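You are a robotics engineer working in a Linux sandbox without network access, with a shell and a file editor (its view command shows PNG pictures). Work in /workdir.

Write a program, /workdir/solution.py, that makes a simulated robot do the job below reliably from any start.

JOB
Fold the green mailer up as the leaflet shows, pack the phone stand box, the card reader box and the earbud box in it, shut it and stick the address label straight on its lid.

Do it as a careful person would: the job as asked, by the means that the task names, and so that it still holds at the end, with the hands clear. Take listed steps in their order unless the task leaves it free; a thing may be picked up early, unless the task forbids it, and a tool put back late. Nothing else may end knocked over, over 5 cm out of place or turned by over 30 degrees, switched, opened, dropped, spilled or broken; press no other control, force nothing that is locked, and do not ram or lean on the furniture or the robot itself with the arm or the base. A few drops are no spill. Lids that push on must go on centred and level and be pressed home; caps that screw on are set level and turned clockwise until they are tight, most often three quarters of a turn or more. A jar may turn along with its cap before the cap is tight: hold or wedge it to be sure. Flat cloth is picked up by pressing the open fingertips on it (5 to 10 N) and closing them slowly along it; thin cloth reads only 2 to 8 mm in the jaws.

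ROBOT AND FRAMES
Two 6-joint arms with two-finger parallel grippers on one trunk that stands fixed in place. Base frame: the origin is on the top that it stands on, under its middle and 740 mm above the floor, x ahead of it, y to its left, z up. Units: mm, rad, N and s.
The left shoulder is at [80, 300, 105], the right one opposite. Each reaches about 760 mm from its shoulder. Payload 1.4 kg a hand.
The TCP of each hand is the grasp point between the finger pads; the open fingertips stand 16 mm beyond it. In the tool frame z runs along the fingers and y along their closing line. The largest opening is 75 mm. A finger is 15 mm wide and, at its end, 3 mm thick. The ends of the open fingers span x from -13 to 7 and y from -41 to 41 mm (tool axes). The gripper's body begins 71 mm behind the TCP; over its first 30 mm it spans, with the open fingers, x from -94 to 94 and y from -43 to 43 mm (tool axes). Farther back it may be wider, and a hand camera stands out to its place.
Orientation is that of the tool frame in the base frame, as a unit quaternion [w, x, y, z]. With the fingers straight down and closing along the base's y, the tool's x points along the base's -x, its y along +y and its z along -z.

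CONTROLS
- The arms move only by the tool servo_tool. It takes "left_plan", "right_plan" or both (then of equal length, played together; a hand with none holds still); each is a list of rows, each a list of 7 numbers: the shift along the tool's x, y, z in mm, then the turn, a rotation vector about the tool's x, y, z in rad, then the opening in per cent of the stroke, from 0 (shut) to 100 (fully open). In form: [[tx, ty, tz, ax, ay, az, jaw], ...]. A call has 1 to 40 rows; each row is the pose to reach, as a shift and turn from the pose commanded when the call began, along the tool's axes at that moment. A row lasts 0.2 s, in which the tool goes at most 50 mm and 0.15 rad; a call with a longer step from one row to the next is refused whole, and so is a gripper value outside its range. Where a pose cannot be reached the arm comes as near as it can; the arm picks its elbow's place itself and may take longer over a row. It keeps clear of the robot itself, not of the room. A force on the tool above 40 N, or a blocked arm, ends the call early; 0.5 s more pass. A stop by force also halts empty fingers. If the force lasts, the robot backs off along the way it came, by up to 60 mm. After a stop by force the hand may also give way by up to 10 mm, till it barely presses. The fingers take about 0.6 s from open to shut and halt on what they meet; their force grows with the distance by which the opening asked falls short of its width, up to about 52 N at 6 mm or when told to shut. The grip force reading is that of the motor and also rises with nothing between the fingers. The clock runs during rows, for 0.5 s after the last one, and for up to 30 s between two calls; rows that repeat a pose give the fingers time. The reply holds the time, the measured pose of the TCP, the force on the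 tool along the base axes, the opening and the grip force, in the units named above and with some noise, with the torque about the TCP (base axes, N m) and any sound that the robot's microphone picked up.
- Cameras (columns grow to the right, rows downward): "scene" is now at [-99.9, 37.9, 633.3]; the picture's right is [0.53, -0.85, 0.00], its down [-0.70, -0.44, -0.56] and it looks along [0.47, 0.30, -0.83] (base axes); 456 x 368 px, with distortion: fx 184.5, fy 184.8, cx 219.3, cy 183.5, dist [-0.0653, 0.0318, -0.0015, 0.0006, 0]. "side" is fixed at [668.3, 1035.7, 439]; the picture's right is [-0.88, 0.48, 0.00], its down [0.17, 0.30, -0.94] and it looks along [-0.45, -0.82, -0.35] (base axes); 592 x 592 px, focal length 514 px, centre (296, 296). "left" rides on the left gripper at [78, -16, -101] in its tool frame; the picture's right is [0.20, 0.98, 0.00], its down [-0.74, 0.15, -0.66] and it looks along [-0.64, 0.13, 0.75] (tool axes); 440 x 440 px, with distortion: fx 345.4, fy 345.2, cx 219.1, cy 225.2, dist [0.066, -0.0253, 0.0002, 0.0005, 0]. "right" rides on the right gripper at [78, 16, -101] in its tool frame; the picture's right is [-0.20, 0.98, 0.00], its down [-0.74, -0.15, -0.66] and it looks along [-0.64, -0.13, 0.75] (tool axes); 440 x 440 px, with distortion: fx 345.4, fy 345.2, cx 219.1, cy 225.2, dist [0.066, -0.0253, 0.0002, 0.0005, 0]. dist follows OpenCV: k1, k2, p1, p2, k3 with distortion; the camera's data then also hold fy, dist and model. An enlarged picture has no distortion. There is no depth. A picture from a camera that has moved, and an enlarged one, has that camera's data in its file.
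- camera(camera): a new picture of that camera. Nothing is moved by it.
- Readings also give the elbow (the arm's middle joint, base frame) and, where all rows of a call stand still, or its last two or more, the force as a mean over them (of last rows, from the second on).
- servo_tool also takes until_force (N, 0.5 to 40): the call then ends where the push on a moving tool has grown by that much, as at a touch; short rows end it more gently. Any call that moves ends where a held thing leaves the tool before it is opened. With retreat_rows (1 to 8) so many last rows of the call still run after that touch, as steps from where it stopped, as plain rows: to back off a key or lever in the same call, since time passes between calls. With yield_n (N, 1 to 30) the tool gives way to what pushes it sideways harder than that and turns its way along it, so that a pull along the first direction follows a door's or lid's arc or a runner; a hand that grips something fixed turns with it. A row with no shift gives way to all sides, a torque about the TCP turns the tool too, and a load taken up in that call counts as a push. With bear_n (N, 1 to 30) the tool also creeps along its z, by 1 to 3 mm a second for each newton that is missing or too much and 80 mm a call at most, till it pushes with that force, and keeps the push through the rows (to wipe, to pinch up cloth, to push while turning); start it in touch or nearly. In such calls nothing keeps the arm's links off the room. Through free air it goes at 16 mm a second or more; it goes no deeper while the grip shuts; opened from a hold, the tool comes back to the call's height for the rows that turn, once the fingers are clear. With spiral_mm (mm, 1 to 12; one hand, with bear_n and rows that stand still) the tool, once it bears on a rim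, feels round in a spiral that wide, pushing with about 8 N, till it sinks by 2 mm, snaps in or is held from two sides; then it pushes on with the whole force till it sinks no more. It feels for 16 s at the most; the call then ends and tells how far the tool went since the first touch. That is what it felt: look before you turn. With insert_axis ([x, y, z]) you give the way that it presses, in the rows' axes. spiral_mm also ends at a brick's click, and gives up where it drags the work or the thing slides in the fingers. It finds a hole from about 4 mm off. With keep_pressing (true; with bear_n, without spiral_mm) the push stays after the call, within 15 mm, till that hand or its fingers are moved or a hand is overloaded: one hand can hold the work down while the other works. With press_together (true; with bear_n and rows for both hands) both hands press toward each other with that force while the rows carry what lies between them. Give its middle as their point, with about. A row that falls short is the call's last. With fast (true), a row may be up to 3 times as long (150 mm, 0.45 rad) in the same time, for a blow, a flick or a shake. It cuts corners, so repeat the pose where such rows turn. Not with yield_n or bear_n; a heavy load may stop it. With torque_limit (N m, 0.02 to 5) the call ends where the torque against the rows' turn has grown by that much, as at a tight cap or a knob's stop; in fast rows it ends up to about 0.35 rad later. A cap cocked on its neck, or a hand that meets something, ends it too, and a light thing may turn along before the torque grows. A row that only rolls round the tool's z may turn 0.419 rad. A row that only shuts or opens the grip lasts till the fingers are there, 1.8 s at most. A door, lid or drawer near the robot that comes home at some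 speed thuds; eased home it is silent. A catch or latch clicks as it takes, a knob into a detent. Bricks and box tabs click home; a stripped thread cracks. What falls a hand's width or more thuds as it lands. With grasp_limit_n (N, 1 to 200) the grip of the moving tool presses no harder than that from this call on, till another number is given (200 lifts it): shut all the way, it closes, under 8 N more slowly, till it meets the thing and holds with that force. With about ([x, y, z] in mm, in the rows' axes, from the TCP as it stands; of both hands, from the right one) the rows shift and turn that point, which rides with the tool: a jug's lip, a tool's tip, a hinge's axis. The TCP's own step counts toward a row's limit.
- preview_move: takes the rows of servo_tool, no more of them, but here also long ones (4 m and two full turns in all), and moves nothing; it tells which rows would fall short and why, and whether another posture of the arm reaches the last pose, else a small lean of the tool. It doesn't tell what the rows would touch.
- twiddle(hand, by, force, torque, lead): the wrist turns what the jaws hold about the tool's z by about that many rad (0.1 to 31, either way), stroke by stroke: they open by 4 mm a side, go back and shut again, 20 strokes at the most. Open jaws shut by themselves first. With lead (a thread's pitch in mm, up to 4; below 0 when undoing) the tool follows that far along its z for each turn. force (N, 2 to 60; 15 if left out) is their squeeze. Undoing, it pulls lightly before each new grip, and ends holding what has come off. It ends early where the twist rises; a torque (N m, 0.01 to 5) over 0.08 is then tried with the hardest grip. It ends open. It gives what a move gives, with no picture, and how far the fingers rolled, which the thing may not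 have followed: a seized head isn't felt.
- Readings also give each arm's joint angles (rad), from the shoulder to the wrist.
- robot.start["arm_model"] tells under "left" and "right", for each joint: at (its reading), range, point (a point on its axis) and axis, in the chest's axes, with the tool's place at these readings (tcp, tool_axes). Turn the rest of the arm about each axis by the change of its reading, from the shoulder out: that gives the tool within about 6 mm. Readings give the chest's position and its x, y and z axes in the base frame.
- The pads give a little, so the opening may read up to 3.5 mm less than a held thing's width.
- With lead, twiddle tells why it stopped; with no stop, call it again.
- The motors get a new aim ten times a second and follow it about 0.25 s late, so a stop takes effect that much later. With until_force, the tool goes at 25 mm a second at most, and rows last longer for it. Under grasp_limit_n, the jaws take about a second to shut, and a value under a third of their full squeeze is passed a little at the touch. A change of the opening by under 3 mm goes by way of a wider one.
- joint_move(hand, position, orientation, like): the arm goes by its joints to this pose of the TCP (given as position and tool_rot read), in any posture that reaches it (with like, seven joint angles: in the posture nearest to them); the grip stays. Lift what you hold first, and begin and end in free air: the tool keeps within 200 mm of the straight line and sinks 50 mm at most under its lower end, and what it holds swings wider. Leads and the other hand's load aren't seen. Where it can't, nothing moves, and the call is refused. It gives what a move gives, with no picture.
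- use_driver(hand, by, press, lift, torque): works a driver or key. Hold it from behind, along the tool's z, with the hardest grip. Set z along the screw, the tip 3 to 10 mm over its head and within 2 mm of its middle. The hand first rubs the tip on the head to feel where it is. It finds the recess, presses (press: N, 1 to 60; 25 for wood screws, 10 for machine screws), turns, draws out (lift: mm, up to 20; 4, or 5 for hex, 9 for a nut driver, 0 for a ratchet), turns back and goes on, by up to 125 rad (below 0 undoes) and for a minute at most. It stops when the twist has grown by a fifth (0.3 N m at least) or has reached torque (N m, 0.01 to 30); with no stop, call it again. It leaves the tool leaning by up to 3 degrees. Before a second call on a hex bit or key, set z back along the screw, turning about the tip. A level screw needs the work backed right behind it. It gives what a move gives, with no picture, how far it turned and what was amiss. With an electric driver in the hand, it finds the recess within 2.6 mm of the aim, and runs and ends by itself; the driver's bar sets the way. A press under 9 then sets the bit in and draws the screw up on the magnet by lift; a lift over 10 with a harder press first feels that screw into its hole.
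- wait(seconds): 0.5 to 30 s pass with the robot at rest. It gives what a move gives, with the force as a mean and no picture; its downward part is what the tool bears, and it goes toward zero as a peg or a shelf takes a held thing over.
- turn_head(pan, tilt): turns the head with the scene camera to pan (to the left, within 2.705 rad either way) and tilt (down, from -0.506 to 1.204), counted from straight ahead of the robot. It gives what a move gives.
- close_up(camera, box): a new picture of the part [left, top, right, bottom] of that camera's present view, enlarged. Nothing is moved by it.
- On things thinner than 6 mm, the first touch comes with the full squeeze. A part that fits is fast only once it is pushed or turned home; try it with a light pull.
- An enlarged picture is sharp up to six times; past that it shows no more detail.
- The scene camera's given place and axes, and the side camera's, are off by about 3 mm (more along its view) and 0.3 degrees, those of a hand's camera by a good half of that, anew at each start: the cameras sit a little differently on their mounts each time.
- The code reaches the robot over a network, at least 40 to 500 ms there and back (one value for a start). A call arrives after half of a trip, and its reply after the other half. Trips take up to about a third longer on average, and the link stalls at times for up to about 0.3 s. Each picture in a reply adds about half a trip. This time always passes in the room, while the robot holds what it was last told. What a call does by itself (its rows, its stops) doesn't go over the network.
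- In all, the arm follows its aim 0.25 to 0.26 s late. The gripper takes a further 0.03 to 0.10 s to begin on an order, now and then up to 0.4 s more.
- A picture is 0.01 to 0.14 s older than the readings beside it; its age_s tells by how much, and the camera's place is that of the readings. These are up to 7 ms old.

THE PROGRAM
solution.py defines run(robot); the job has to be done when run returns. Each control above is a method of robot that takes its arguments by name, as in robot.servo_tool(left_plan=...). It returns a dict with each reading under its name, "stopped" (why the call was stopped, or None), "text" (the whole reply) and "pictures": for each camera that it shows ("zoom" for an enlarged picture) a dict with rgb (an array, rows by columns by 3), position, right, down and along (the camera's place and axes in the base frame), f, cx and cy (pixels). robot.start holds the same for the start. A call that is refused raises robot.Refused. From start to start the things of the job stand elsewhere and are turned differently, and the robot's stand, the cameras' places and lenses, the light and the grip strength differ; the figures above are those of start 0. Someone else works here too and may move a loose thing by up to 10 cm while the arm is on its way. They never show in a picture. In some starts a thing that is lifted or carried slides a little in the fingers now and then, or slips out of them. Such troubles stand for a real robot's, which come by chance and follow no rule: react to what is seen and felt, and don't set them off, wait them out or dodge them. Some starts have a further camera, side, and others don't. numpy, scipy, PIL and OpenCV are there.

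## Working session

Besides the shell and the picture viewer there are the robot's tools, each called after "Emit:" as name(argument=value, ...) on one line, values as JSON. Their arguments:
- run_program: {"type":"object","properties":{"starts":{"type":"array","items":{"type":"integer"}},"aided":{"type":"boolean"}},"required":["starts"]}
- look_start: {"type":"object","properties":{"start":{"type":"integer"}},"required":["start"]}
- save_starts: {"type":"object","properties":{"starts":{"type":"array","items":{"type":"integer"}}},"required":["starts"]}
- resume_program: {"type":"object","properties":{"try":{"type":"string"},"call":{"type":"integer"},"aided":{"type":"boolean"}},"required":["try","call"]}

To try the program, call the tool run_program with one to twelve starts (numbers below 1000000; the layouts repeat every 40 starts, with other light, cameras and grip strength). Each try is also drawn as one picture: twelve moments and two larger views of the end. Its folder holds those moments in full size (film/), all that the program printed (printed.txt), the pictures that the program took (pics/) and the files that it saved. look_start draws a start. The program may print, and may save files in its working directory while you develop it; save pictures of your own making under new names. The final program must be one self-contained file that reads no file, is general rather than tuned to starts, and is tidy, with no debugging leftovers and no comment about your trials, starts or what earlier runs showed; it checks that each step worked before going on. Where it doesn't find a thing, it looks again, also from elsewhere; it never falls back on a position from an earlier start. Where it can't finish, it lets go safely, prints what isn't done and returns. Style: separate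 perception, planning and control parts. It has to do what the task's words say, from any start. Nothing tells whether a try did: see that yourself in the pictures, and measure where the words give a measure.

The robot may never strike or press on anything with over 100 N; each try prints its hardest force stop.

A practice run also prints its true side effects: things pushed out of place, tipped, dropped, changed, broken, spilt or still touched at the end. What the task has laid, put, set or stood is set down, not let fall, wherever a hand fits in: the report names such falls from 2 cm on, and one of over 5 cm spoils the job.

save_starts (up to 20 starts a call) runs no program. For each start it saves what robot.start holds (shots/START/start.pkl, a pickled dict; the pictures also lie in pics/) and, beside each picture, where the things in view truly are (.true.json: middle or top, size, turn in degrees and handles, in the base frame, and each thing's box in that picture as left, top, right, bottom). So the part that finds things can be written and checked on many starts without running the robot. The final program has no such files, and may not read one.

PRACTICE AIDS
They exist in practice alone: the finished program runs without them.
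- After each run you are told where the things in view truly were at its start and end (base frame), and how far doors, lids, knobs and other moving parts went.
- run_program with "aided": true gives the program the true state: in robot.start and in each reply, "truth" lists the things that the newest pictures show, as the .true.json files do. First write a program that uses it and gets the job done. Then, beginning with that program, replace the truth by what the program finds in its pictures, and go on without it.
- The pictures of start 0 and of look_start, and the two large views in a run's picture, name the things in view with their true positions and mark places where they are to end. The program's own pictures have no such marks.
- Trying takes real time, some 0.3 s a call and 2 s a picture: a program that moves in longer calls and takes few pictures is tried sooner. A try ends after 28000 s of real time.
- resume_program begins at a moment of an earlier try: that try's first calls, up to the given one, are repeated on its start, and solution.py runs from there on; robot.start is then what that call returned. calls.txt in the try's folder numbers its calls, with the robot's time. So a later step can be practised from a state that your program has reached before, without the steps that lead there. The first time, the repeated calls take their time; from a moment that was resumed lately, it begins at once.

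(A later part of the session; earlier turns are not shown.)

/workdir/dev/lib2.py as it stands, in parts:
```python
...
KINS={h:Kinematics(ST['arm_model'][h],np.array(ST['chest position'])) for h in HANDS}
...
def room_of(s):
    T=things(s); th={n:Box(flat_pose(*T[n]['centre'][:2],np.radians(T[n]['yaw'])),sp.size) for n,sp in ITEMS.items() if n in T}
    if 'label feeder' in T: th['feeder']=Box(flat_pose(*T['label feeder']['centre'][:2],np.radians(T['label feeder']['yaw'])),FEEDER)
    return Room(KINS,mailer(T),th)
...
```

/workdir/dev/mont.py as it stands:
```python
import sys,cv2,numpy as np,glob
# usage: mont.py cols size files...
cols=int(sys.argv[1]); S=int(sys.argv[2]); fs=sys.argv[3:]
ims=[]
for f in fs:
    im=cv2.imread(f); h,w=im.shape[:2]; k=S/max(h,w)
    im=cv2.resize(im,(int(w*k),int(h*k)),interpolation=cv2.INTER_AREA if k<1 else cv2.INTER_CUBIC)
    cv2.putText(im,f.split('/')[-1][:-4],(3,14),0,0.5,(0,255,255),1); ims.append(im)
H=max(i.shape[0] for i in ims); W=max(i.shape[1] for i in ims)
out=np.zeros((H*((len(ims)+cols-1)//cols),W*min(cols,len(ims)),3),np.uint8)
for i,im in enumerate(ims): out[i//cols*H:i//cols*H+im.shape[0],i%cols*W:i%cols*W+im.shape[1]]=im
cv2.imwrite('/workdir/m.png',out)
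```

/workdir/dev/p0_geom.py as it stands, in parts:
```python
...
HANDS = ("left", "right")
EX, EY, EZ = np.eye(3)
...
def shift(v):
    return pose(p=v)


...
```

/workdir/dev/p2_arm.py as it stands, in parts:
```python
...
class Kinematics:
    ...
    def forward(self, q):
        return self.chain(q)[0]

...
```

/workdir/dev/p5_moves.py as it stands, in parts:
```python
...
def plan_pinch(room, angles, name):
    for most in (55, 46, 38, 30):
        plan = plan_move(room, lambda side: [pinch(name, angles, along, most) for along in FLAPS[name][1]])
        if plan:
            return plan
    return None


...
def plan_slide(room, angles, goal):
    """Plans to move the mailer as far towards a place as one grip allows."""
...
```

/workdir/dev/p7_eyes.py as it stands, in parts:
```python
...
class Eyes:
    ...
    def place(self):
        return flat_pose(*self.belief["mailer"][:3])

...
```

View /workdir/m.png

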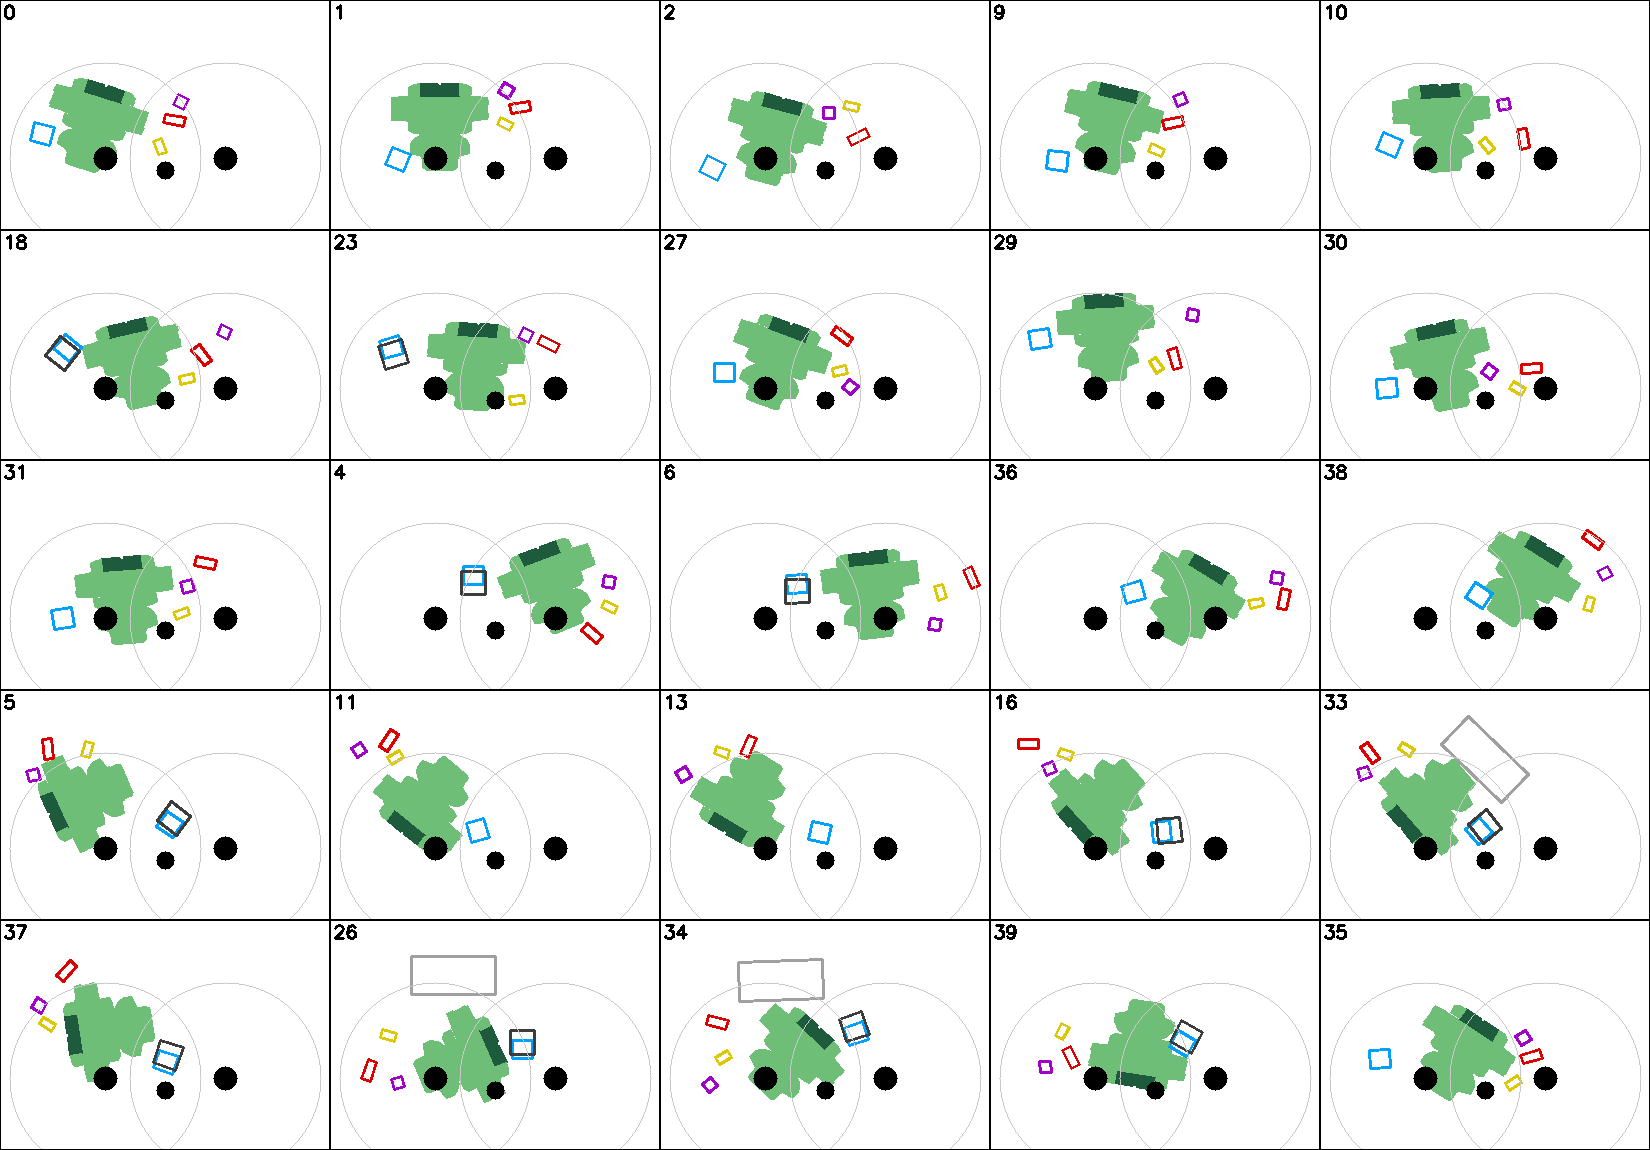

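```bash
cd /workdir; ls runs | tail -40 | tr '\n' ' '; ls runs/048_start5 | head -20; ls runs/048_start5/pics | head -40 | tr '\n' ' '; ls dev | tr '\n' ' '
```

```text
041_start18 041_start23 041_start24 042_start18 042_start23 042_start30 042_start9 043_start18 043_start23 043_start30 043_start9 044_start18 044_start23 044_start30 045_start23 046_start23 047_start0 047_start1 047_start18 047_start30 047_start35 047_start9 048_start0 048_start18 048_start23 049_start18 050_start18 051_start18 052_start18 053_start18 054_start18 055_start18 056_start18 057_start18 058_start0 058_start18 058_start21 058_start23 058_start25 058_start9 b.sh box.txt cal23.json dbg.py e.py e1.py e_full.py e_main.py ed.py ed1.py fits.pkl l.sh lay.py lib.py lib0.py lib2.py m.sh mont.py p0_geom.py p1_see.py p1_v1.py p1_v2.py p2_arm.py p2_old.py p3_ctl.py p4_plan.py p5_moves.py p5_old.py p5_v2.py p6_v2.py p6_work.py p7_eyes.py p7_v1.py p8_job.py selfhit.pkl t1.py t10.py t11.py t12.py t13.py t14.py t15.py t2.py t20.py t21.py t22.py t23.py t24.py t25.py t3.py t30.py t31.py t32.py t33.py t4.py t40.py t41.py t42.py t43.py t44.py t45.py t46.py t47.py t48.py t49.py t5.py t50.py t51.py t52.py t53.py t54.py t55.py t56.py t57.py t6.py t60.py t61.py t62.py t63.py t64.py t7.py t70.py t71.py t8.py t9.py tw.py twin.py tws.sh x.py ls: cannot access 'runs/048_start5': No such file or directory
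ls: cannot access 'runs/048_start5/pics': No such file or directory
```

```bash
cd /workdir; cat dev/t30.py; ls runs/058_start23/pics | head -50 | tr '\n' ' '; head -20 runs/058_start23/log.txt; cat dev/p1_see.py | sed -n 1,130p
```

```text
# t30.py "[(x,y,yaw)]" [op prefixes]: op costs at places
from lib2 import *
def seq():
    o=[('pf',lambda r:plan_pinch(r,{},'front'))]+[('pi'+t,lambda r,t=t:plan_pinch(r,{'front':45},'inner'+t)) for t in '-+']
    a={'inner+':22,'inner-':22}
    o.append(('bend',lambda r,a=a:plan_bend_front(r,{**a,'front':50})))
    a={**a,'front':90,'front ear+':-25,'front ear-':-25}; o.append(('crease',lambda r,a=a:plan_crease_back(r,a)))
    o+=[('qi'+t,lambda r,t=t:plan_pinch(r,{'front':90,'front ear+':-25,'front ear-':-25},'inner'+t)) for t in '-+']
    a={**a,'back':int(os.environ.get('B',40))}; o.append(('back',lambda r,a=a:plan_fold_back(r,a)))
    a={**a,'back':90,'lid':0,'back ear+':-25,'back ear-':-25}
    for n in ('front ear-','back ear-','front ear+','back ear+'):
        o.append((n[0]+'e'+n[-1],lambda r,a=a,n=n:plan_ear(r,a,n))); a={**a,n:80}
    for t in '-+':
        o.append(('curl'+t,lambda r,a=a,t=t:plan_curl(r,a,t))); a=side_at(a,t,45,60)
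        o.append(('roll'+t,lambda r,a=a,t=t:plan_roll(r,a,t))); a=side_at(a,t,90,180)
    for t in '-+':
        o.append(('wing'+t,lambda r,a=a,t=t:plan_wing(r,a,'wing'+t))); a={**a,'wing'+t:95}
    o.append(('tb',lambda r,a=a:plan_bend_tuck(r,a))); a={**a,'lid':24,'tuck':50}
    o.append(('ti',lambda r,a=a:plan_tuck_in(r,a))); a={**a,'lid':90,'tuck':90,'wing+':90,'wing-':90}
    for s in (0,9,18,25):
        l=things(s)['address label']; L=flat_pose(*l['centre'][:2],np.radians(l['yaw']-180))
        def f(r,a=a,L=L):
            r=copy.copy(r); r.things={'feeder':Box(L@shift(-LABEL_AHEAD*EY),FEEDER),'label':Box(L@shift(73*EZ),(100,92,4))}; return plan_label(r,a,L)
        o.append(('lab%d'%s,f))
    return o
if __name__=='__main__':
  for P in eval(sys.argv[1]):
    r=Room(KINS,flat_pose(P[0],P[1],np.radians(P[2])),{}); r.table=np.float32([(-400,-900),(400,-900),(400,900),(-400,900)]); o=''; t0=time.time()
    for n,f in seq():
        if len(sys.argv)>2 and not any(n.startswith(k) for k in sys.argv[2:]): continue
        p=f(r); o+=' %s:%s'%(n,'%s%.1f'%(p.hand[0],p.cost) if p else '--') if p else ''
        if p and n=='back': o+='(y%.0f %s %s)'%(apply(p.stations[-1].pose,(0,0,TIP))[1],p.stations[-1].touch[0],bdr(p.stations[1].pose))
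        if p and n[:2] in('pi','qi'): o+='(%.0f)'%p.stations[-1].angles['inner'+n[-1]]
        if p and n in('bend','crease'): o+='(%.0f)'%max(s.angles['front' if n=='bend' else 'back'] for s in p.stations if s.tag in('over','up'))
    print(P,o,'%.0fs'%(time.time()-t0),flush=True)
000_left.json 000_left.png 000_right.json 000_right.png 000_scene.json 000_scene.png 000_side.json 000_side.png 001_zoom.json 001_zoom.png 002_zoom.json 002_zoom.png 003_zoom.json 003_zoom.png 004_zoom.json 004_zoom.png 005_zoom.json 005_zoom.png 008_left.json 008_left.png 010_left.json 010_left.png 013_left.json 013_left.png 016_left.json 016_left.png 018_left.json 018_left.png 022_right.json 022_right.png 025_right.json 025_right.png 028_right.json 028_right.png 030_right.json 030_right.png 033_right.json 033_right.png 035_scene.json 035_scene.png 037_scene.json 037_scene.png 039_scene.json 039_scene.png 041_scene.json 041_scene.png 043_scene.json 043_scene.png 047_right.json 047_right.png DONE survey call 37 t=70 [257.  94.] -4 
DONE park phon call 56 t=97 [257.  94.] -4 
DONE park card call 57 t=99 [257.  94.] -4 
DONE park earb call 76 t=133 [256.  94.] -4 
PLAN left 0.4 b0 d90 -> b0 d35 
  SOUND heard: thud, thud
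  near [95 25 14] e [1 1 0] f0 l0.0 w72.0 g0 [ 3 -2  0] M[3 1] y-0 t0 
  feel 1.0
  down [96 22  3] e [ 2 -2  0] f0 l3.6 w59.9 g6 [ 1  1 16] M[3 1] y-0 t0 front=2
  down [94 23  2] e [ 0 -1 -1] f0 l0.2 w59.9 g6 [ 2  0 16] M[3 1] y-0 t0 
  down [99 22  2] e [ 4 -2 -1] f0 l1.7 w53.8 g8 [ 5 -3 17] M[3 1] y-0 t0 
  down [65 27  7] e [-29   3   4] f0 l49.3 w0.1 g0 [ 1 -3  3] M[-1  2] y-0 t0 
lift: the front flap did not stay up
PLAN left 0.4 b0 d90 -> b0 d35 
  near [94 24 14] e [0 0 0] f0 l0.0 w75.1 g0 [-1 -1  0] M[3 0] y-0 t0 
  feel 0.5
  down [93 23  4] e [-1 -1  1] f0 l3.2 w68.3 g7 [ 3 -2 16] M[4 0] y-0 t0 front=3
  down [93 26  1] e [-1  2 -2] f0 l-0.7 w60.7 g6 [ 0  0 18] M[4 0] y-0 t0 
  down [97 23  3] e [ 3 -1  0] f0 l1.7 w58.9 g10 [ 4 -3 18] M[4 0] y-0 t0 
  down [81 24 29] e [-14   0  26] f0 l55.0 w58.8 g10 [ 2 -1 15] M[4 0] y-0 t0 front=55


# ----------------------------------------------------------------------------
# Perception, part 1: pictures, and fitting shapes to them
# ----------------------------------------------------------------------------

FAN = np.array([np.cos(np.arange(16) * np.pi / 8), np.sin(np.arange(16) * np.pi / 8)], np.float32)
# How far a pixel's shares of red, green and blue lean to a colour: about 0.2 on a thing of it, 0 on wood, grey and white.
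COLOURS = {
    "green": lambda r, g, b: np.minimum(g - r, 2.2 * (g - b)),
    "red": lambda r, g, b: 0.8 * (r - np.maximum(g, b) - 0.07),
    "yellow": lambda r, g, b: 1.2 * np.minimum(g - b - 0.13, 4 * (r - g + 0.04)),
    "purple": lambda r, g, b: np.minimum(b - g, 2.5 * (r - g + 0.01)),
}


class View:
    """A picture with its camera."""

    def __init__(self, picture):
        self.rgb = picture["rgb"]
        R = np.column_stack([picture[k] for k in ("right", "down", "along")])
        self.pose = pose(Rotation.from_matrix(R).as_matrix(), picture["position"])
        self.f = np.array([picture["f"], picture.get("fy", picture["f"])])
        self.centre = np.array([picture["cx"], picture["cy"]]) - 0.5
        self.dist = np.array(picture.get("dist", [0.0] * 5), float)
        self.size = np.array(self.rgb.shape[1::-1])
        self.blocked = np.zeros(self.rgb.shape[:2], np.uint8)
        self.smooth = cv2.GaussianBlur(self.rgb.astype(np.float32), (0, 0), 0.8)
        self.light = self.smooth.sum(2) + 20
        self.shares = self.smooth / self.light[..., None]
        self.known = {}

    def colour(self, name):
        """How far each pixel leans to one of the colours, or to white."""
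        if name not in self.known:
            blue = self.smooth[..., 2]
            lean = COLOURS[name](*cv2.split(self.shares)) if name in COLOURS else 0.7 * (blue / np.percentile(blue, 99.7) - 0.68)
            self.known[name] = np.clip(lean, -0.02, 0.3)
        return self.known[name]

    def block(self, points, camera=None, margin=0):
        """Marks what lies behind the convex body with these corners as not to be trusted."""
        uv = self.project(points.reshape(-1, 3), camera)
        if (uv[:, 0] > -1e4).any():
            hull = cv2.convexHull(np.clip(uv[uv[:, 0] > -1e4], -3000, 3000).astype(np.int32))
            cv2.fillConvexPoly(self.blocked, hull, 1)
            cv2.polylines(self.blocked, [hull], True, 1, 1 + 2 * margin)

    def block_balls(self, balls):
        """The same for rows of centre and radius."""
        ring = np.c_[FAN.T[::2], np.zeros(8)]
        for ball in balls[apply(inv(self.pose), balls[:, :3])[:, 2] > balls[:, 3] + 5]:
            self.block(ball[:3] + 1.1 * ball[3] * ring @ axes(ball[:3] - self.pose[:3, 3], x=self.pose[:3, 0] + 0.01).T)

    def block_hand(self, T, opening, doubt):
        """The same for a gripper whose pose is known to some mm."""
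        margin = int(self.f[0] * doubt / np.linalg.norm(T[:3, 3] - self.pose[:3, 3]))
        for side in (1, -1):
            finger = apply(T, finger_points(opening, side))
            for i in range(len(finger) - 1):
                self.block(finger[i:i + 2], margin=margin)
        self.block(apply(T, [(x, y, z) for x in (-90, 10) for y in (-60, 60) for z in (-66, -90)]), margin=margin // 2)

    def project(self, points, camera=None):
        """Pixels of points; far outside the picture for those behind the camera."""
        q = apply(inv(self.pose if camera is None else camera), points)
        depth = np.maximum(q[..., 2], 1.0)
        x, y = q[..., 0] / depth, q[..., 1] / depth
        k1, k2, p1, p2, _ = self.dist
        r = np.minimum(x * x + y * y, 2.5)
        gain = 1 + k1 * r + k2 * r * r
        uv = np.stack([x * gain + 2 * p1 * x * y + p2 * (r + 2 * x * x),
                       y * gain + p1 * (r + 2 * y * y) + 2 * p2 * x * y], -1) * self.f + self.centre
        return np.where(q[..., 2:] > 1, uv, -1e4)

    def rays(self, uv):
        """The lines of sight of some pixels in the camera's axes, each one unit deep."""
        K = np.array([[self.f[0], 0, self.centre[0]], [0, self.f[1], self.centre[1]], [0, 0, 1]])
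        xy = cv2.undistortPoints(np.asarray(uv, float).reshape(-1, 1, 2), K, self.dist)[:, 0]
        return np.c_[xy, np.ones(len(xy))]

    def ground(self, uv, height):
        """Where the lines of sight of some pixels meet a level plane."""
        rays, eye = self.rays(uv) @ self.pose[:3, :3].T, self.pose[:3, 3]
        return eye + rays * ((height - eye[2]) / np.minimum(rays[:, 2], -1e-3))[:, None]

    def shows(self, uv, margin=2):
        return ((uv >= margin) & (uv < self.size - 1 - margin)).all(-1)

    def sample(self, image, uv):
        uv = uv.astype(np.float32)
        return cv2.remap(image, uv[..., 0], uv[..., 1], cv2.INTER_LINEAR, borderMode=cv2.BORDER_REPLICATE)

    def clear(self, uv):
        """Which pixels of a table of them lie in the picture and are not blocked."""
        return self.shows(uv, 1) & (self.sample(self.blocked, uv) == 0)


def along_outline(cuts, step=5.0):
    """Points along some straight edges, and the edges' directions."""
    points, directions = [], []
    for a, b in cuts:
        count = max(1, int(np.linalg.norm(b - a) / step))
        points += [a + (b - a) * (i + 0.5) / count for i in range(count)]
        directions += [unit(b - a)] * count
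    return np.array(points), np.array(directions)


def edge_samples():
    """Points along the blank's cut edges and creases: panel names, flat places, outward normals, and which lie on creases."""
    names, places, normals, creased = [], [], [], []
    for name, panel in PANELS.items():
        for edges, crease in ((panel.cuts, False), ([panel.outline[[-1, 0]]] * bool(panel.parent), True)):
            if edges:
                points, along = along_outline(edges)
                normal = along[:, ::-1] * [-1, 1]
                probe = points + 0.5 * normal
                inward = inside(panel.outline, probe) & ~np.any([inside(slot, probe) for slot in SLOTS], 0)
                names += [name] * len(points)
                places += list(points)
                normals += list(np.where(inward[:, None], -normal, normal))
                creased += [crease] * len(points)
    return np.array(names), np.c_[places, np.full(len(names), CARD / 2)], np.c_[normals, np.zeros(len(names))], np.array(creased)


def place_samples(poses, parts, flat):
    """Points given in the frames of some parts, by the parts' numbers, in the base frame."""
    T = np.array(list(poses.values()))[parts]
    return np.einsum("nij,nj->ni", T[:, :3, :3], flat) + T[:, :3, 3]
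```

```bash
cd /workdir; python3 dev/mont.py 3 456 runs/058_start23/pics/0{00,35,37,39,41,43}_scene.png; sed -n 130,358p dev/p1_see.py
```

```text
    return np.einsum("nij,nj->ni", T[:, :3, :3], flat) + T[:, :3, 3]


class CardShape:
    """How the mailer looks. Its values are x, y, yaw and the creases' angles in degrees."""

    colour = "green"
    creases = [name for name in PANELS if name != "floor"]
    names, places, normals, creased = edge_samples()
    parts = np.array([list(PANELS).index(name) for name in names])
    parents = np.array([list(PANELS).index(PANELS[name].parent or name) for name in names])
    extents = {name: (panel.outline @ FAN).max(0).astype(np.float32) for name, panel in PANELS.items()}

    def poses(self, values):
        return panel_poses(flat_pose(*values[:3]), dict(zip(self.creases, values[3:])))

    def hides(self, poses, eye, points, owners):
        """Which points are hidden from the eye by a panel other than their own."""
        hidden = np.zeros(len(points), bool)
        for part, (name, T) in enumerate(poses.items()):
            back = inv(T)
            e, p = apply(back, eye) - EZ * CARD / 2, apply(back, points) - EZ * CARD / 2
            crossing = np.flatnonzero((e[2] * p[:, 2] < 0) & (np.abs(p[:, 2]) > 0.5) & (owners != part) & ~hidden)
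            t = (e[2] / (e[2] - p[crossing, 2]))[:, None]
            xy = (e + t * (p[crossing] - e))[:, :2]
            near = (xy @ FAN <= self.extents[name]).all(1)
            hidden[crossing[near]] = inside(PANELS[name].outline, xy[near])
        return hidden

    def edges(self, poses, eye):
        """The points of edges that an eye can tell: their part, their place in it, the ways along and out, and which are seen end on.

        The green ends at a cut face, and where a cut or a crease has no card behind it. A panel seen end on shows its striped cut face."""
        T = np.array(list(poses.values()))
        R, along = T[self.parts, :3, :3], np.cross(self.normals, EZ)
        to_eye = unit(np.einsum("nji,nj->ni", R, eye - place_samples(poses, self.parts, self.places)))
        onward = np.einsum("nji,njk,nk->ni", R, T[self.parents, :3, :3], self.normals)
        out = unit(np.cross(along, to_eye))
        out *= np.sign(dot(out, self.normals))[:, None]
        faced = dot(to_eye, self.normals) * ~self.creased
        end_on = (faced > 0.5) & (np.abs(to_eye[:, 2]) < 0.3)
        flat = self.places + np.where(self.creased[:, None], 1.1 * out, np.outer(np.sign(to_eye[:, 2]) * ~end_on, EZ)) * CARD / 2
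        keep = np.flatnonzero(end_on | (np.abs(to_eye[:, 2]) > 0.1) & (~self.creased | (dot(out, onward) < -0.1)))
        keep = keep[~self.hides(poses, eye, place_samples(poses, self.parts[keep], flat[keep]), self.parts[keep])]
        beyond = eye + unit(place_samples(poses, self.parts[keep], (flat + 2.5 * out)[keep]) - eye) * 2000
        keep = keep[(faced[keep] > 0.25) | ~self.hides(poses, eye, beyond, self.parts[keep])]
        return self.parts[keep], flat[keep], along[keep], out[keep], end_on[keep]

    def cover(self, poses, camera, rays, cell):
        """What share of each line of sight's cell, so many rad wide, the shape fills."""
        total = np.zeros(len(rays), np.float32)
        for name, T in poses.items():
            M = (inv(T) @ camera).astype(np.float32)
            way = rays @ M[:3, :3].T
            depth = (CARD / 2 - M[2, 3]) / (way[:, 2] + 1e-6)
            out = ((M[:2, 3] + depth[:, None] * way[:, :2]) @ FAN - self.extents[name]).max(1)
            total += np.clip(0.5 - out / (np.abs(depth) * cell), 0, 1) * (depth > 0)
        return np.minimum(total, 1)


class BoxShape:
    """How a box of one colour looks. Its values are x, y and yaw."""

    def __init__(self, colour, size, foot=0.0):
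        self.colour, self.size, self.foot = colour, np.array(size, float), foot
        self.corners = np.array([(x, y, z) for x in (-0.5, 0.5) for y in (-0.5, 0.5) for z in (0, 1)]) * self.size

    def poses(self, values):
        return {"box": flat_pose(*values, self.foot)}

    def edges(self, poses, eye):
        middle, cuts = self.corners.mean(0), []
        seen = apply(inv(poses["box"]), eye) - middle
        for a in self.corners:
            for axis in np.flatnonzero(a < middle):
                faces = [np.sign(a[k] - middle[k]) * seen[k] > self.size[k] / 2 for k in range(3) if k != axis]
                if faces[0] != faces[1]:
                    cuts.append((a, a + np.eye(3)[axis] * self.size))
        points, along = along_outline(cuts, 3.0)
        return np.zeros(len(points), int), points, along, (points - middle) / self.size.max(), np.zeros(len(points), bool)

    def cover(self, poses, camera, rays, cell):
        corners = apply(inv(camera) @ poses["box"], self.corners)
        hull = cv2.convexHull((corners[:, :2] / np.maximum(corners[:, 2:], 1)).astype(np.float32))[:, 0]
        normals = (np.roll(hull, -1, 0) - hull)[:, ::-1] * [1, -1]
        normals /= np.linalg.norm(normals, axis=1)[:, None] + 1e-9
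        return np.clip(0.5 - (rays[:, :2] @ normals.T - dot(hull, normals)).max(1) / cell, 0, 1).astype(np.float32)


CARD_SHAPE = CardShape()


class Edges:
    """Those points of a shape's edges that a picture should show, each with the line across its edge."""

    def __init__(self, view, shape, camera, poses):
        self.view, self.colour = view, shape.colour
        parts, flat, along, outward, end_on = shape.edges(poses, camera[:3, 3])
        points = place_samples(poses, parts, flat)
        uv = view.project(points, camera)
        keep = np.flatnonzero(view.shows(uv, 4))
        keep = keep[view.clear(uv[None, keep])[0]] if len(keep) else keep
        self.parts, self.flat, self.uv, self.end_on = parts[keep], flat[keep], uv[keep], end_on[keep]
        self.along, outward = (view.project(place_samples(poses, self.parts, self.flat + d[keep]), camera) - self.uv for d in (along, outward))
        self.normal = unit(self.along[:, ::-1] * [1, -1])
        self.normal *= np.sign(dot(self.normal, outward))[:, None]
        self.scale = np.linalg.norm(points[keep] - camera[:3, 3], axis=1) / view.f[0]

    def slopes(self, model, z):
        """By how many mm each point moves across its edge with each of the numbers z; model(z) gives the camera and the poses."""
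        moved = [self.view.project(place_samples(poses, self.parts, self.flat), camera) for camera, poses in map(model, z + 0.01 * np.eye(len(z)))]
        return (dot(np.array(moved) - self.uv, self.normal) * self.scale / 0.01).T

    def steps(self, reach, count=1):
        """The best few steps out of the shape's colour within some mm of each point: how many mm out they lie, and which there are."""
        span = np.maximum(reach / self.scale, 3.0)[:, None]
        pixels = np.arange(-np.ceil(span.max()) - 3, np.ceil(span.max()) + 4)
        line = self.uv[:, None] + pixels[None, :, None] * self.normal[:, None]
        colour, light = self.view.sample(self.view.colour(self.colour), line), self.view.sample(self.view.light, line)
        if self.colour in COLOURS:
            colour = colour * np.minimum(light / cv2.dilate(light * (colour > 0.06), np.ones((1, 9))).clip(60), 1)
        drop = np.where((colour[:, :-2] > 0.06) & self.view.clear(line[:, 1:-1]), colour[:, :-2] - colour[:, 2:], 0)
        if self.end_on.any():
            drop[self.end_on] = self.stripes(line[self.end_on])[:, 1:-1]
        a, b, c, pixels = drop[:, :-2], drop[:, 1:-1], drop[:, 2:], pixels[2:-2]
        score = b * (b == cv2.dilate(drop, np.ones((1, 5)))[:, 1:-1]) * (1.3 - (pixels / span) ** 2) * (np.abs(pixels) <= span)
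        at = np.arange(len(score))[:, None], np.argsort(-score, 1)[:, :count]
        offset = pixels[at[1]] + np.clip(0.5 * (c[at] - a[at]) / np.maximum(2 * b[at] - a[at] - c[at], 1e-6), -1, 1)
        return offset * self.scale[:, None], score[at] > 0.03

    def stripes(self, line):
        """How much the lines across cut faces that are seen end on look striped, or part the green."""
        beside = [line + mm * self.along[self.end_on, None] for mm in np.arange(-6, 7, 1.5)]
        light, green = (np.array([self.view.sample(image, each) for each in beside]) for image in (self.view.light, self.view.colour("green")))
        contrast = np.abs(np.diff(light, axis=0)).mean(0) / light.mean(0) * np.clip(2 - green.mean(0) / 0.06, 0, 1)
        aside = (3.5 * self.normal / self.scale[:, None])[self.end_on, None]
        flanks = np.minimum(*(self.view.sample(self.view.colour("green"), line + each) for each in (aside, -aside)))
        return cv2.GaussianBlur(np.float32((0.6 * contrast + np.maximum(flanks - green.mean(0), 0)) * self.view.clear(line)), (5, 1), 0)

    def met(self, reach):
        return self.steps(reach)[1][:, 0] if len(self.uv) else np.zeros(0, bool)


def search_edges(view, shape, model, z, rng, count=250):
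    """Finds the numbers z, each of spread 1 about zero, at which most of a shape's edges lie on steps in the picture.

    Many guesses take up the points one by one, each pairing a point with one of its steps or with none; the likelier live on."""
    edges = Edges(view, shape, *model(z))
    if len(edges.uv) < 8:
        return z
    J = edges.slopes(model, z)
    offsets, found = edges.steps(np.clip(3 * np.linalg.norm(J, axis=1), 3, 40), 4)
    offsets, noise = offsets + (J @ z)[:, None], np.maximum(1.0, edges.scale) ** 2
    U, sizes, ways = np.linalg.svd(J, full_matrices=False)
    J, ways = np.float32(U * sizes)[:, sizes > 1], ways[sizes > 1]
    guesses, doubts = np.zeros((count, len(ways))), np.tile(np.eye(len(ways), dtype=np.float32), (count, 1, 1))
    for i in rng.permutation(np.flatnonzero(found.any(1)))[:140]:
        lean = (doubts.reshape(-1, len(ways)) @ J[i]).reshape(count, -1)
        spread = lean @ J[i] + noise[i]
        misses = offsets[i] - (guesses @ J[i])[:, None]
        odds = np.cumsum(np.c_[np.ones(count), 9 * found[i] * np.exp(-misses ** 2 / 2 / spread[:, None]) / np.sqrt(spread)[:, None]])
        who, which = np.divmod(np.searchsorted(odds, (np.arange(count) + rng.random()) * odds[-1] / count), 5)
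        gain = lean[who] * np.float32((which > 0) / spread[who])[:, None]
        guesses = guesses[who] + gain * misses[who, which - 1][:, None]
        doubts = doubts[who] - np.einsum("ni,nj->nij", gain, lean[who])
    misses = np.where(found, offsets - (guesses[::5] @ J.T)[..., None], 99)
    return guesses[5 * np.argmax(np.exp(-(misses ** 2).min(2) / 2 / noise).sum(1) - (guesses[::5] ** 2).sum(1) / 2)] @ ways


def fit_edges(view, shape, model, z, reaches):
    """Fits the numbers z to the nearest steps. Returns z, its covariance, the parts of the points looked for and which were met."""
    for reach in reaches:
        edges = Edges(view, shape, *model(z))
        if edges.met(reach).sum() < 8:
            return z, np.eye(len(z)), edges.parts, np.zeros(len(edges.parts), bool)
        offsets, found = (each[:, 0] for each in edges.steps(reach))
        J, step = edges.slopes(model, z), np.zeros(len(z))
        for width in (reach, reach / 2, reach / 4, reach / 4):
            weight = found / (1 + ((J @ step - offsets) / width) ** 2) ** 2 / 4
            H = J.T @ (J * weight[:, None]) + np.eye(len(z))
            step = np.linalg.solve(H, J.T @ (weight * offsets) - z)
        z = z + step
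    return z, np.linalg.inv(H), edges.parts, found & (np.abs(J @ step - offsets) < np.maximum(1.0, edges.scale))


def agreement(met):
    return met.sum() - 0.7 * (~met).sum()


def best_fit(view, shape, model, first, tries=6):
    """The best of some fits. Which edges show depends on the guess, so they begin from different ones."""
    rng, best = np.random.default_rng(0), (-np.inf, None)
    for i in range(tries):
        z = first if i == 0 else best[1][0] if i % 2 else first + rng.normal(0, 1, len(first))
        for _ in range(2):
            z = search_edges(view, shape, model, z, rng)
        z, _, _, met = fit = fit_edges(view, shape, model, z, (3, 2))
        score = agreement(met) - z @ z / 2
        if score > best[0]:
            best = score, fit
        if best[1][3].sum() > 0.75 * len(best[1][3]) - 3:
            break
    return best[1]


class Patches:
    """A picture boiled down to cells that tell how much of a colour they hold."""

    def __init__(self, view, colour, cells=56):
        self.shape = (cells, cells)
        uv = (np.stack(np.meshgrid(*[np.arange(cells)] * 2), -1) + 0.5) * view.size / cells - 0.5
        self.rays, self.cell = view.rays(uv).astype(np.float32), view.size[0] / cells / view.f[0]
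        self.seen = cv2.resize(np.clip(view.colour(colour) / 0.04 - 0.75, 0, 1), self.shape, interpolation=cv2.INTER_AREA)
        self.clear = cv2.resize(view.blocked.astype(np.float32), self.shape, interpolation=cv2.INTER_AREA) < 0.1

    def misses(self, shape, camera, poses, blur=0.0):
        miss = (shape.cover(poses, camera, self.rays, self.cell).reshape(self.shape) - self.seen) * self.clear
        return (cv2.GaussianBlur(miss, (0, 0), blur) if blur else miss).ravel()


def fit_outline(view, shape, model, z, free):
    """Brings the first few of the numbers z roughly into place, by the patch of colour that the shape makes."""
    patches = Patches(view, shape.colour)
    for blur in (6, 6, 6, 4, 4, 2.5, 2.5, 1.5, 1.5, 1):
        start = patches.misses(shape, *model(z), blur)
        J = np.column_stack([(patches.misses(shape, *model(z + d), blur) - start) / 0.03 for d in np.eye(len(z))[:free] * 0.03])
        step = -np.linalg.solve(4 * J.T @ J + np.eye(free), 4 * J.T @ start + z[:free])
        z = z + np.r_[step / max(1, np.linalg.norm(step)), np.zeros(len(z) - free)]
    return z
```

View /workdir/m.png

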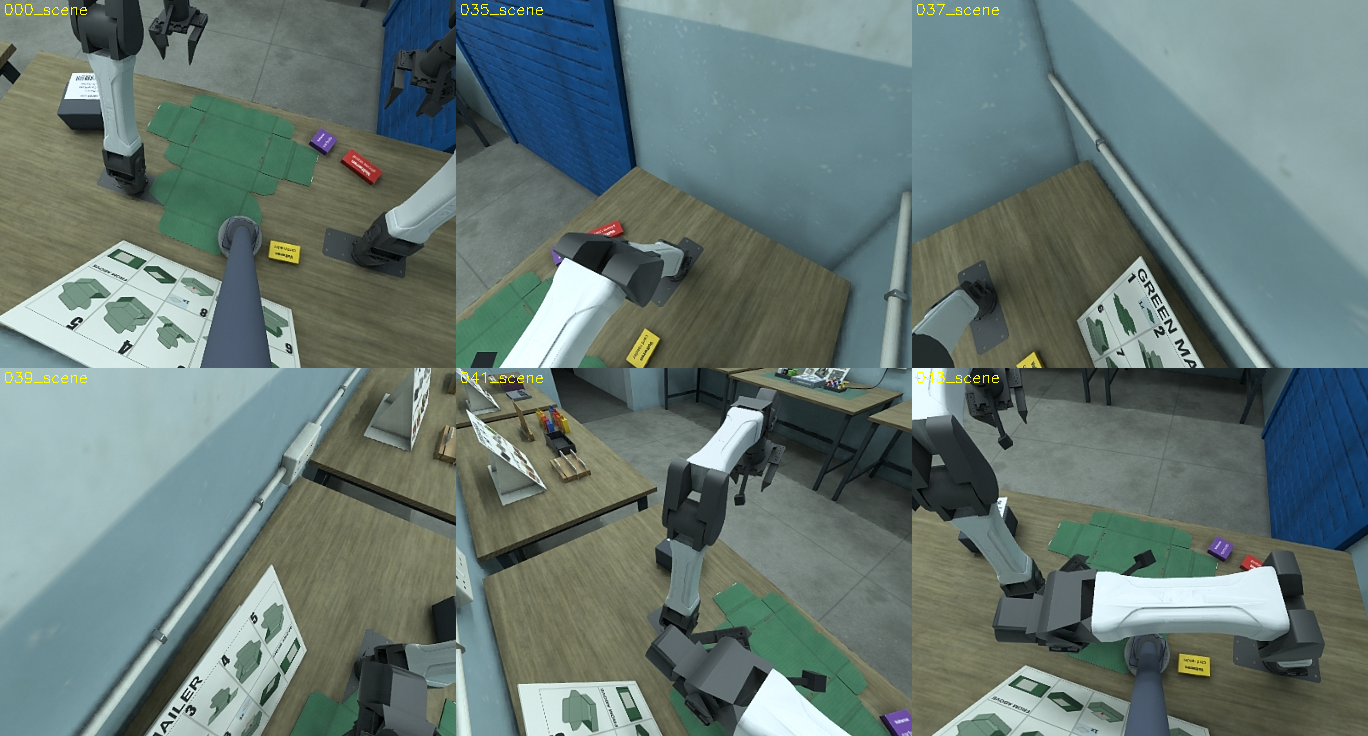

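```bash
cd /workdir; cat dev/p2_arm.py; cd dev; python3 - <<'E'
from lib2 import *
for h in HANDS: print(h,KINS[h].rest,np.round(KINS[h].forward(KINS[h].rest+[.45,0,0,0,0,0])[:3,3]),KINS[h].low,KINS[h].high)
for s in range(40):
    r=room_of(s); p=plan_pinch(r,{},'front'); q=plan_slide(r,{'front':55},r.place@shift(3*EX)) 
    print(s,p and p.hand[0]+'%.1f'%p.cost,q and q.hand[0],end=' | ')
E
```

```text
# ----------------------------------------------------------------------------
# The arms' model. Joint vectors and poses may be stacked along leading axes.
# ----------------------------------------------------------------------------

JOINTS = [0, 1, 3, 4, 5, 6]
TIP = 16.0
FULL = 75.0
STIFFNESS = np.array([250, 450, 450, 25, 25, 20.0])  # N m for each rad that a joint is held off its aim
# Sections of a finger, from its tip back: z, least x, thickness.
FINGER = np.array([(TIP, -5, 3), (-5, -24, 7), (-30, -46, 16), (-42, -61, 21), (-54, -94, 25), (-66, -94, 25)])


def finger_points(opening, side):
    """Corner points of one finger in the tool frame, section by section."""
    return np.array([[(x, side * (opening / 2 + t), z) for x in (back, 7) for t in (0, thick)] for z, back, thick in FINGER])


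class Kinematics:
    """The chain as the readings give it, and the errors by which the true arm departs from it."""

    UPPER, FORE, CRANK, WRIST, HAND, ASIDE = 264.0, 245.0, 60.0, 74.0, 166.2, 44.0
    # Spread of: joint offsets, sag per N m, play with the last turn, play with gravity, camera shift and turn,
    # base shift and tilt, and of what is left over, which holds only near one posture.
    SPREAD = np.concatenate([[.013, .013, .016, .045, .03, .045], [1e-5, .002, .002, .012, .015, .01], [.002] * 6,
                             [1e-5, 1e-5, 1e-5, .005, .004, .006], [1.5] * 3, [.003] * 3, [2] * 3, [.008, .012], [.0015] * 3, [.003] * 3])
    LOCAL = slice(35, None)

    def __init__(self, model, chest):
        self.rest = np.array(model["at"])[JOINTS]
        self.low, self.high = np.array(model["range"])[JOINTS].T
        self.base = np.array([*(np.array(model["point"][0]) + chest)[:2], model["point"][1][2] + chest[2]])
        self.side = np.sign(self.base[1])
        self.adopt(np.zeros(len(self.SPREAD)))

    def adopt(self, errors):
        self.errors, self.frame = errors, self.frame_for(errors)

    def frame_for(self, errors):
        """How the whole arm is displaced: so that the joints' offsets leave the tool about where it is read at rest."""
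        ends = self.as_read(self.rest + np.outer((0, 1), errors[:6]))[:, :3, 3]
        return shift(errors[30:33] + ends[0] - ends[1]) @ turn_about(self.base, [*errors[33:35], 0])

    def chain(self, q):
        """The true tool's pose, and each joint's place and axis."""
        T, places, turns = self.plain_chain(q)
        return self.frame @ T, apply(self.frame, places), turns @ self.frame[:3, :3].T

    def as_read(self, q):
        return self.plain_chain(q)[0]

    def plain_chain(self, q):
        q = np.asarray(q, float)
        a, b, c, d, e, f = np.moveaxis(q[..., None], -2, 0)
        out = np.cos(a) * EX - self.side * np.sin(a) * EY
        across = np.cross(EZ, out)

        def along(angle):
            return np.sin(angle) * out + np.cos(angle) * EZ

        under = along(b + c + d + np.pi / 2)
        shoulder = self.base + 20 * out
        elbow = shoulder + self.UPPER * along(b)
        wrist = elbow + self.FORE * along(b + c) - self.CRANK * along(b + c + np.pi / 2)
        centre = wrist + self.WRIST * along(b + c + d)
        z = np.sin(e) * along(b + c + d) - self.side * np.cos(e) * across
        x = np.cos(f) * under - self.side * np.sin(f) * np.cross(z, under)
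        T = np.zeros(q.shape[:-1] + (4, 4))
        T[..., :3, :] = np.stack([x, np.cross(z, x), z, centre + self.HAND * z + self.ASIDE * x], -1)
        T[..., 3, 3] = 1
        places = np.stack([self.base + 0 * out, shoulder, elbow, wrist, centre, centre], -2)
        return T, places, np.stack([0 * out - self.side * EZ, across, across, across, -self.side * under, -self.side * z], -2)

    def forward(self, q):
        return self.chain(q)[0]

    def solve(self, T):
        """The true joint angles that give a tool pose, and by how many mm it lies beyond reach."""
        T = inv(self.frame) @ T
        x, z = T[..., :3, 0], T[..., :3, 2]
        centre = T[..., :3, 3] - self.HAND * z - self.ASIDE * x - self.base
        heading = np.arctan2(centre[..., 1], centre[..., 0])
        out = np.stack([np.cos(heading), np.sin(heading), 0 * heading], -1)
        pitch = np.arctan2(dot(z, out), z[..., 2]) % (2 * np.pi)
        under = np.cos(pitch)[..., None] * out - np.sin(pitch)[..., None] * EZ
        r = dot(centre, out) - 20 - self.WRIST * np.sin(pitch)
        h = centre[..., 2] - self.WRIST * np.cos(pitch)
        fore, span = np.hypot(self.FORE, self.CRANK), np.hypot(r, h)
        bend = np.arccos(np.clip((span ** 2 - self.UPPER ** 2 - fore ** 2) / (2 * self.UPPER * fore), -1, 1))
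        b = np.arctan2(r, h) - np.arctan2(fore * np.sin(bend), self.UPPER + fore * np.cos(bend))
        c = bend + np.arctan2(self.CRANK, self.FORE)
        e = np.arccos(np.clip(-self.side * dot(z, np.cross(EZ, out)), -1, 1))
        f = np.arctan2(-self.side * dot(x, np.cross(z, under)), dot(x, under))
        return np.stack([-self.side * heading, b, c, pitch - b - c, e, f], -1), span - self.UPPER - fore

    def levers(self, q, spot):
        """How a spot of the tool moves with each joint, mm for each rad."""
        T, places, turns = self.chain(q)
        return np.cross(turns, (T[..., :3, :] @ np.r_[spot, 1])[..., None, :] - places)

    def yielding(self, q, force, spot):
        """How far the soft joints give when a spot of the tool exerts a force."""
        return self.levers(q, spot) @ force / 1000 / STIFFNESS

    def gravity(self, q):
        """Rough torque of the arm's weight on each joint, N m."""
        T, places, turns = self.plain_chain(q)
        masses = np.array([0, 1.2, 1.0, 0.45, 0.35, 0.7])
        centres = places.copy()
        centres[..., 1:3, :] = (places[..., 1:3, :] + places[..., 2:4, :]) / 2
        centres[..., 3, :] = places[..., 4, :]
        centres[..., 5, :] = T[..., :3, :] @ np.array([-38, 0, -90, 1])
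        beyond = np.cumsum(masses[::-1])[::-1, None]
        lever = np.cumsum((centres * masses[:, None])[..., ::-1, :], -2)[..., ::-1, :] - beyond * places
        return 9.81e-3 * (turns[..., 1] * lever[..., 0] - turns[..., 0] * lever[..., 1])

    def departure(self, q, heading=0.0, errors=None):
        """True joint angles less the read ones; heading tells which way each joint last turned."""
        e = self.errors if errors is None else errors
        load = self.gravity(q)
        return e[:6] + e[6:12] * load + e[12:18] * heading + e[18:24] * np.tanh(load / 0.03) + e[self.LOCAL]

    def true_pose(self, q, heading=0.0):
        return self.forward(q + self.departure(q, heading))

    def inverse(self, T):
        """The joint readings that put the true tool at T, or as near as the joints' ranges allow."""
        true = self.solve(T)[0]
        return np.clip(true - self.departure(true - self.errors[:6]), self.low, self.high)

    def slack(self, T):
        """How far a pose lies within the joints' ranges and the arm's reach, rad."""
        true, beyond = self.solve(T)
        q = true - self.errors[:6]
        return np.minimum(np.minimum(q - self.low, self.high - q).min(-1), -(beyond + 8) / 100)
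left [0.01 0.43 1.34 1.37 1.56 0.01] [365. 149. 116.] [-2.58 -1.54  0.03 -1.54  0.03 -2.06] [3.02 2.06 3.05 1.54 3.11 2.06]
right [0.   0.43 1.27 1.44 1.56 0.01] [ 363. -151.  132.] [-2.58 -1.54  0.03 -1.54  0.03 -2.06] [3.02 2.06 3.05 1.54 3.11 2.06]
0 l0.4 l | 1 l0.4 l | 2 l0.4 l | 3 l0.4 l | 4 r0.4 r | 5 l0.4 l | 6 r0.4 r | 7 l0.4 l | 8 l0.4 l | 9 l0.4 l | 10 l0.4 l | 11 l0.4 l | 12 l0.4 l | 13 l0.4 l | 14 l0.4 l | 15 l0.4 l | 16 l0.5 None | 17 l0.4 l | 18 l0.4 l | 19 l0.4 l | 20 l0.4 l | 21 l0.4 l | 22 l0.4 l | 23 l0.4 None | 24 l0.4 l | 25 l0.4 l | 26 l0.4 l | 27 l0.4 l | 28 l0.4 l | 29 l0.4 l | 30 l0.4 l | 31 l0.4 l | 32 l0.4 l | 33 l0.5 None | 34 l0.4 l | 35 l0.4 l | 36 r0.4 r | 37 l0.4 l | 38 r0.4 r | 39 r0.7 None | 
```

```bash
cd /workdir; ls runs/057_start18 runs/057_start18/pics runs/057_start18/film | tr '\n' ' '; ls runs/055_start18 | tr '\n' ' '
```

```text
runs/057_start18: calls.txt film film.png log.txt pics printed.txt s01_open.png s02_shut.png s03_h.png s04_lift4.png s05_lift.png s06_h.png solution.py  runs/057_start18/film: 00_68s.png 01_68s.png 02_76s.png 03_76s.png 04_81s.png 05_81s.png 06_87s.png 07_87s.png 08_93s.png 09_93s.png 10_98s.png 11_98s.png  runs/057_start18/pics: 059_zoom.json 059_zoom.png 061_zoom.json 061_zoom.png 062_left.json 062_left.png 065_side.json 065_side.png 067_side.json 067_side.png 069_zoom.json 069_zoom.png 072_side.json 072_side.png 074_side.json 074_side.png 076_zoom.json 076_zoom.png 077_left.json 077_left.png calls.txt film film.png log.txt pics printed.txt s01_open.png s02_shut.png s03_h.png s04_lift4.png s05_off.png s06_open.png s07_shut.png s08_h.png s09_lift4.png s10_off.png solution.py 
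```

```bash
cd /workdir; python3 dev/mont.py 4 400 runs/057_start18/s0[1356]*.png runs/057_start18/pics/065_side.png runs/058_start{18,25,0}/pics/005_zoom.png
```

```text
[ WARN:0@0.057] global loadsave.cpp:275 findDecoder imread_('runs/058_start18/pics/005_zoom.png'): can't open/read file: check file path/integrity
Traceback (most recent call last):
  File "/workdir/dev/mont.py", line 6, in <module>
    im=cv2.imread(f); h,w=im.shape[:2]; k=S/max(h,w)
                          ^^^^^^^^
AttributeError: 'NoneType' object has no attribute 'shape'
```

View /workdir/m.png

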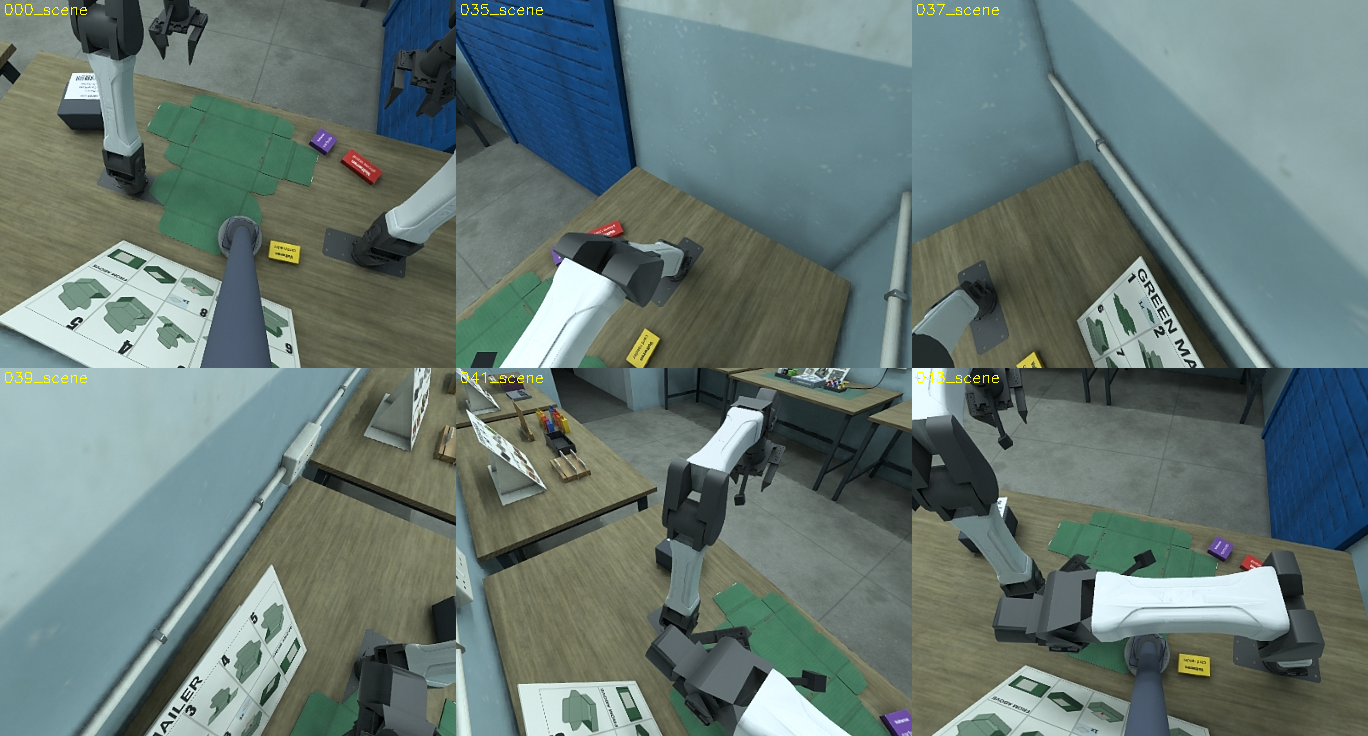

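```bash
cd /workdir; python3 dev/mont.py 4 330 runs/057_start18/s0[1356]*.png runs/057_start18/pics/065_side.png runs/058_start{18,25,0}/pics/002_zoom.png
```

```text
(no output)
```

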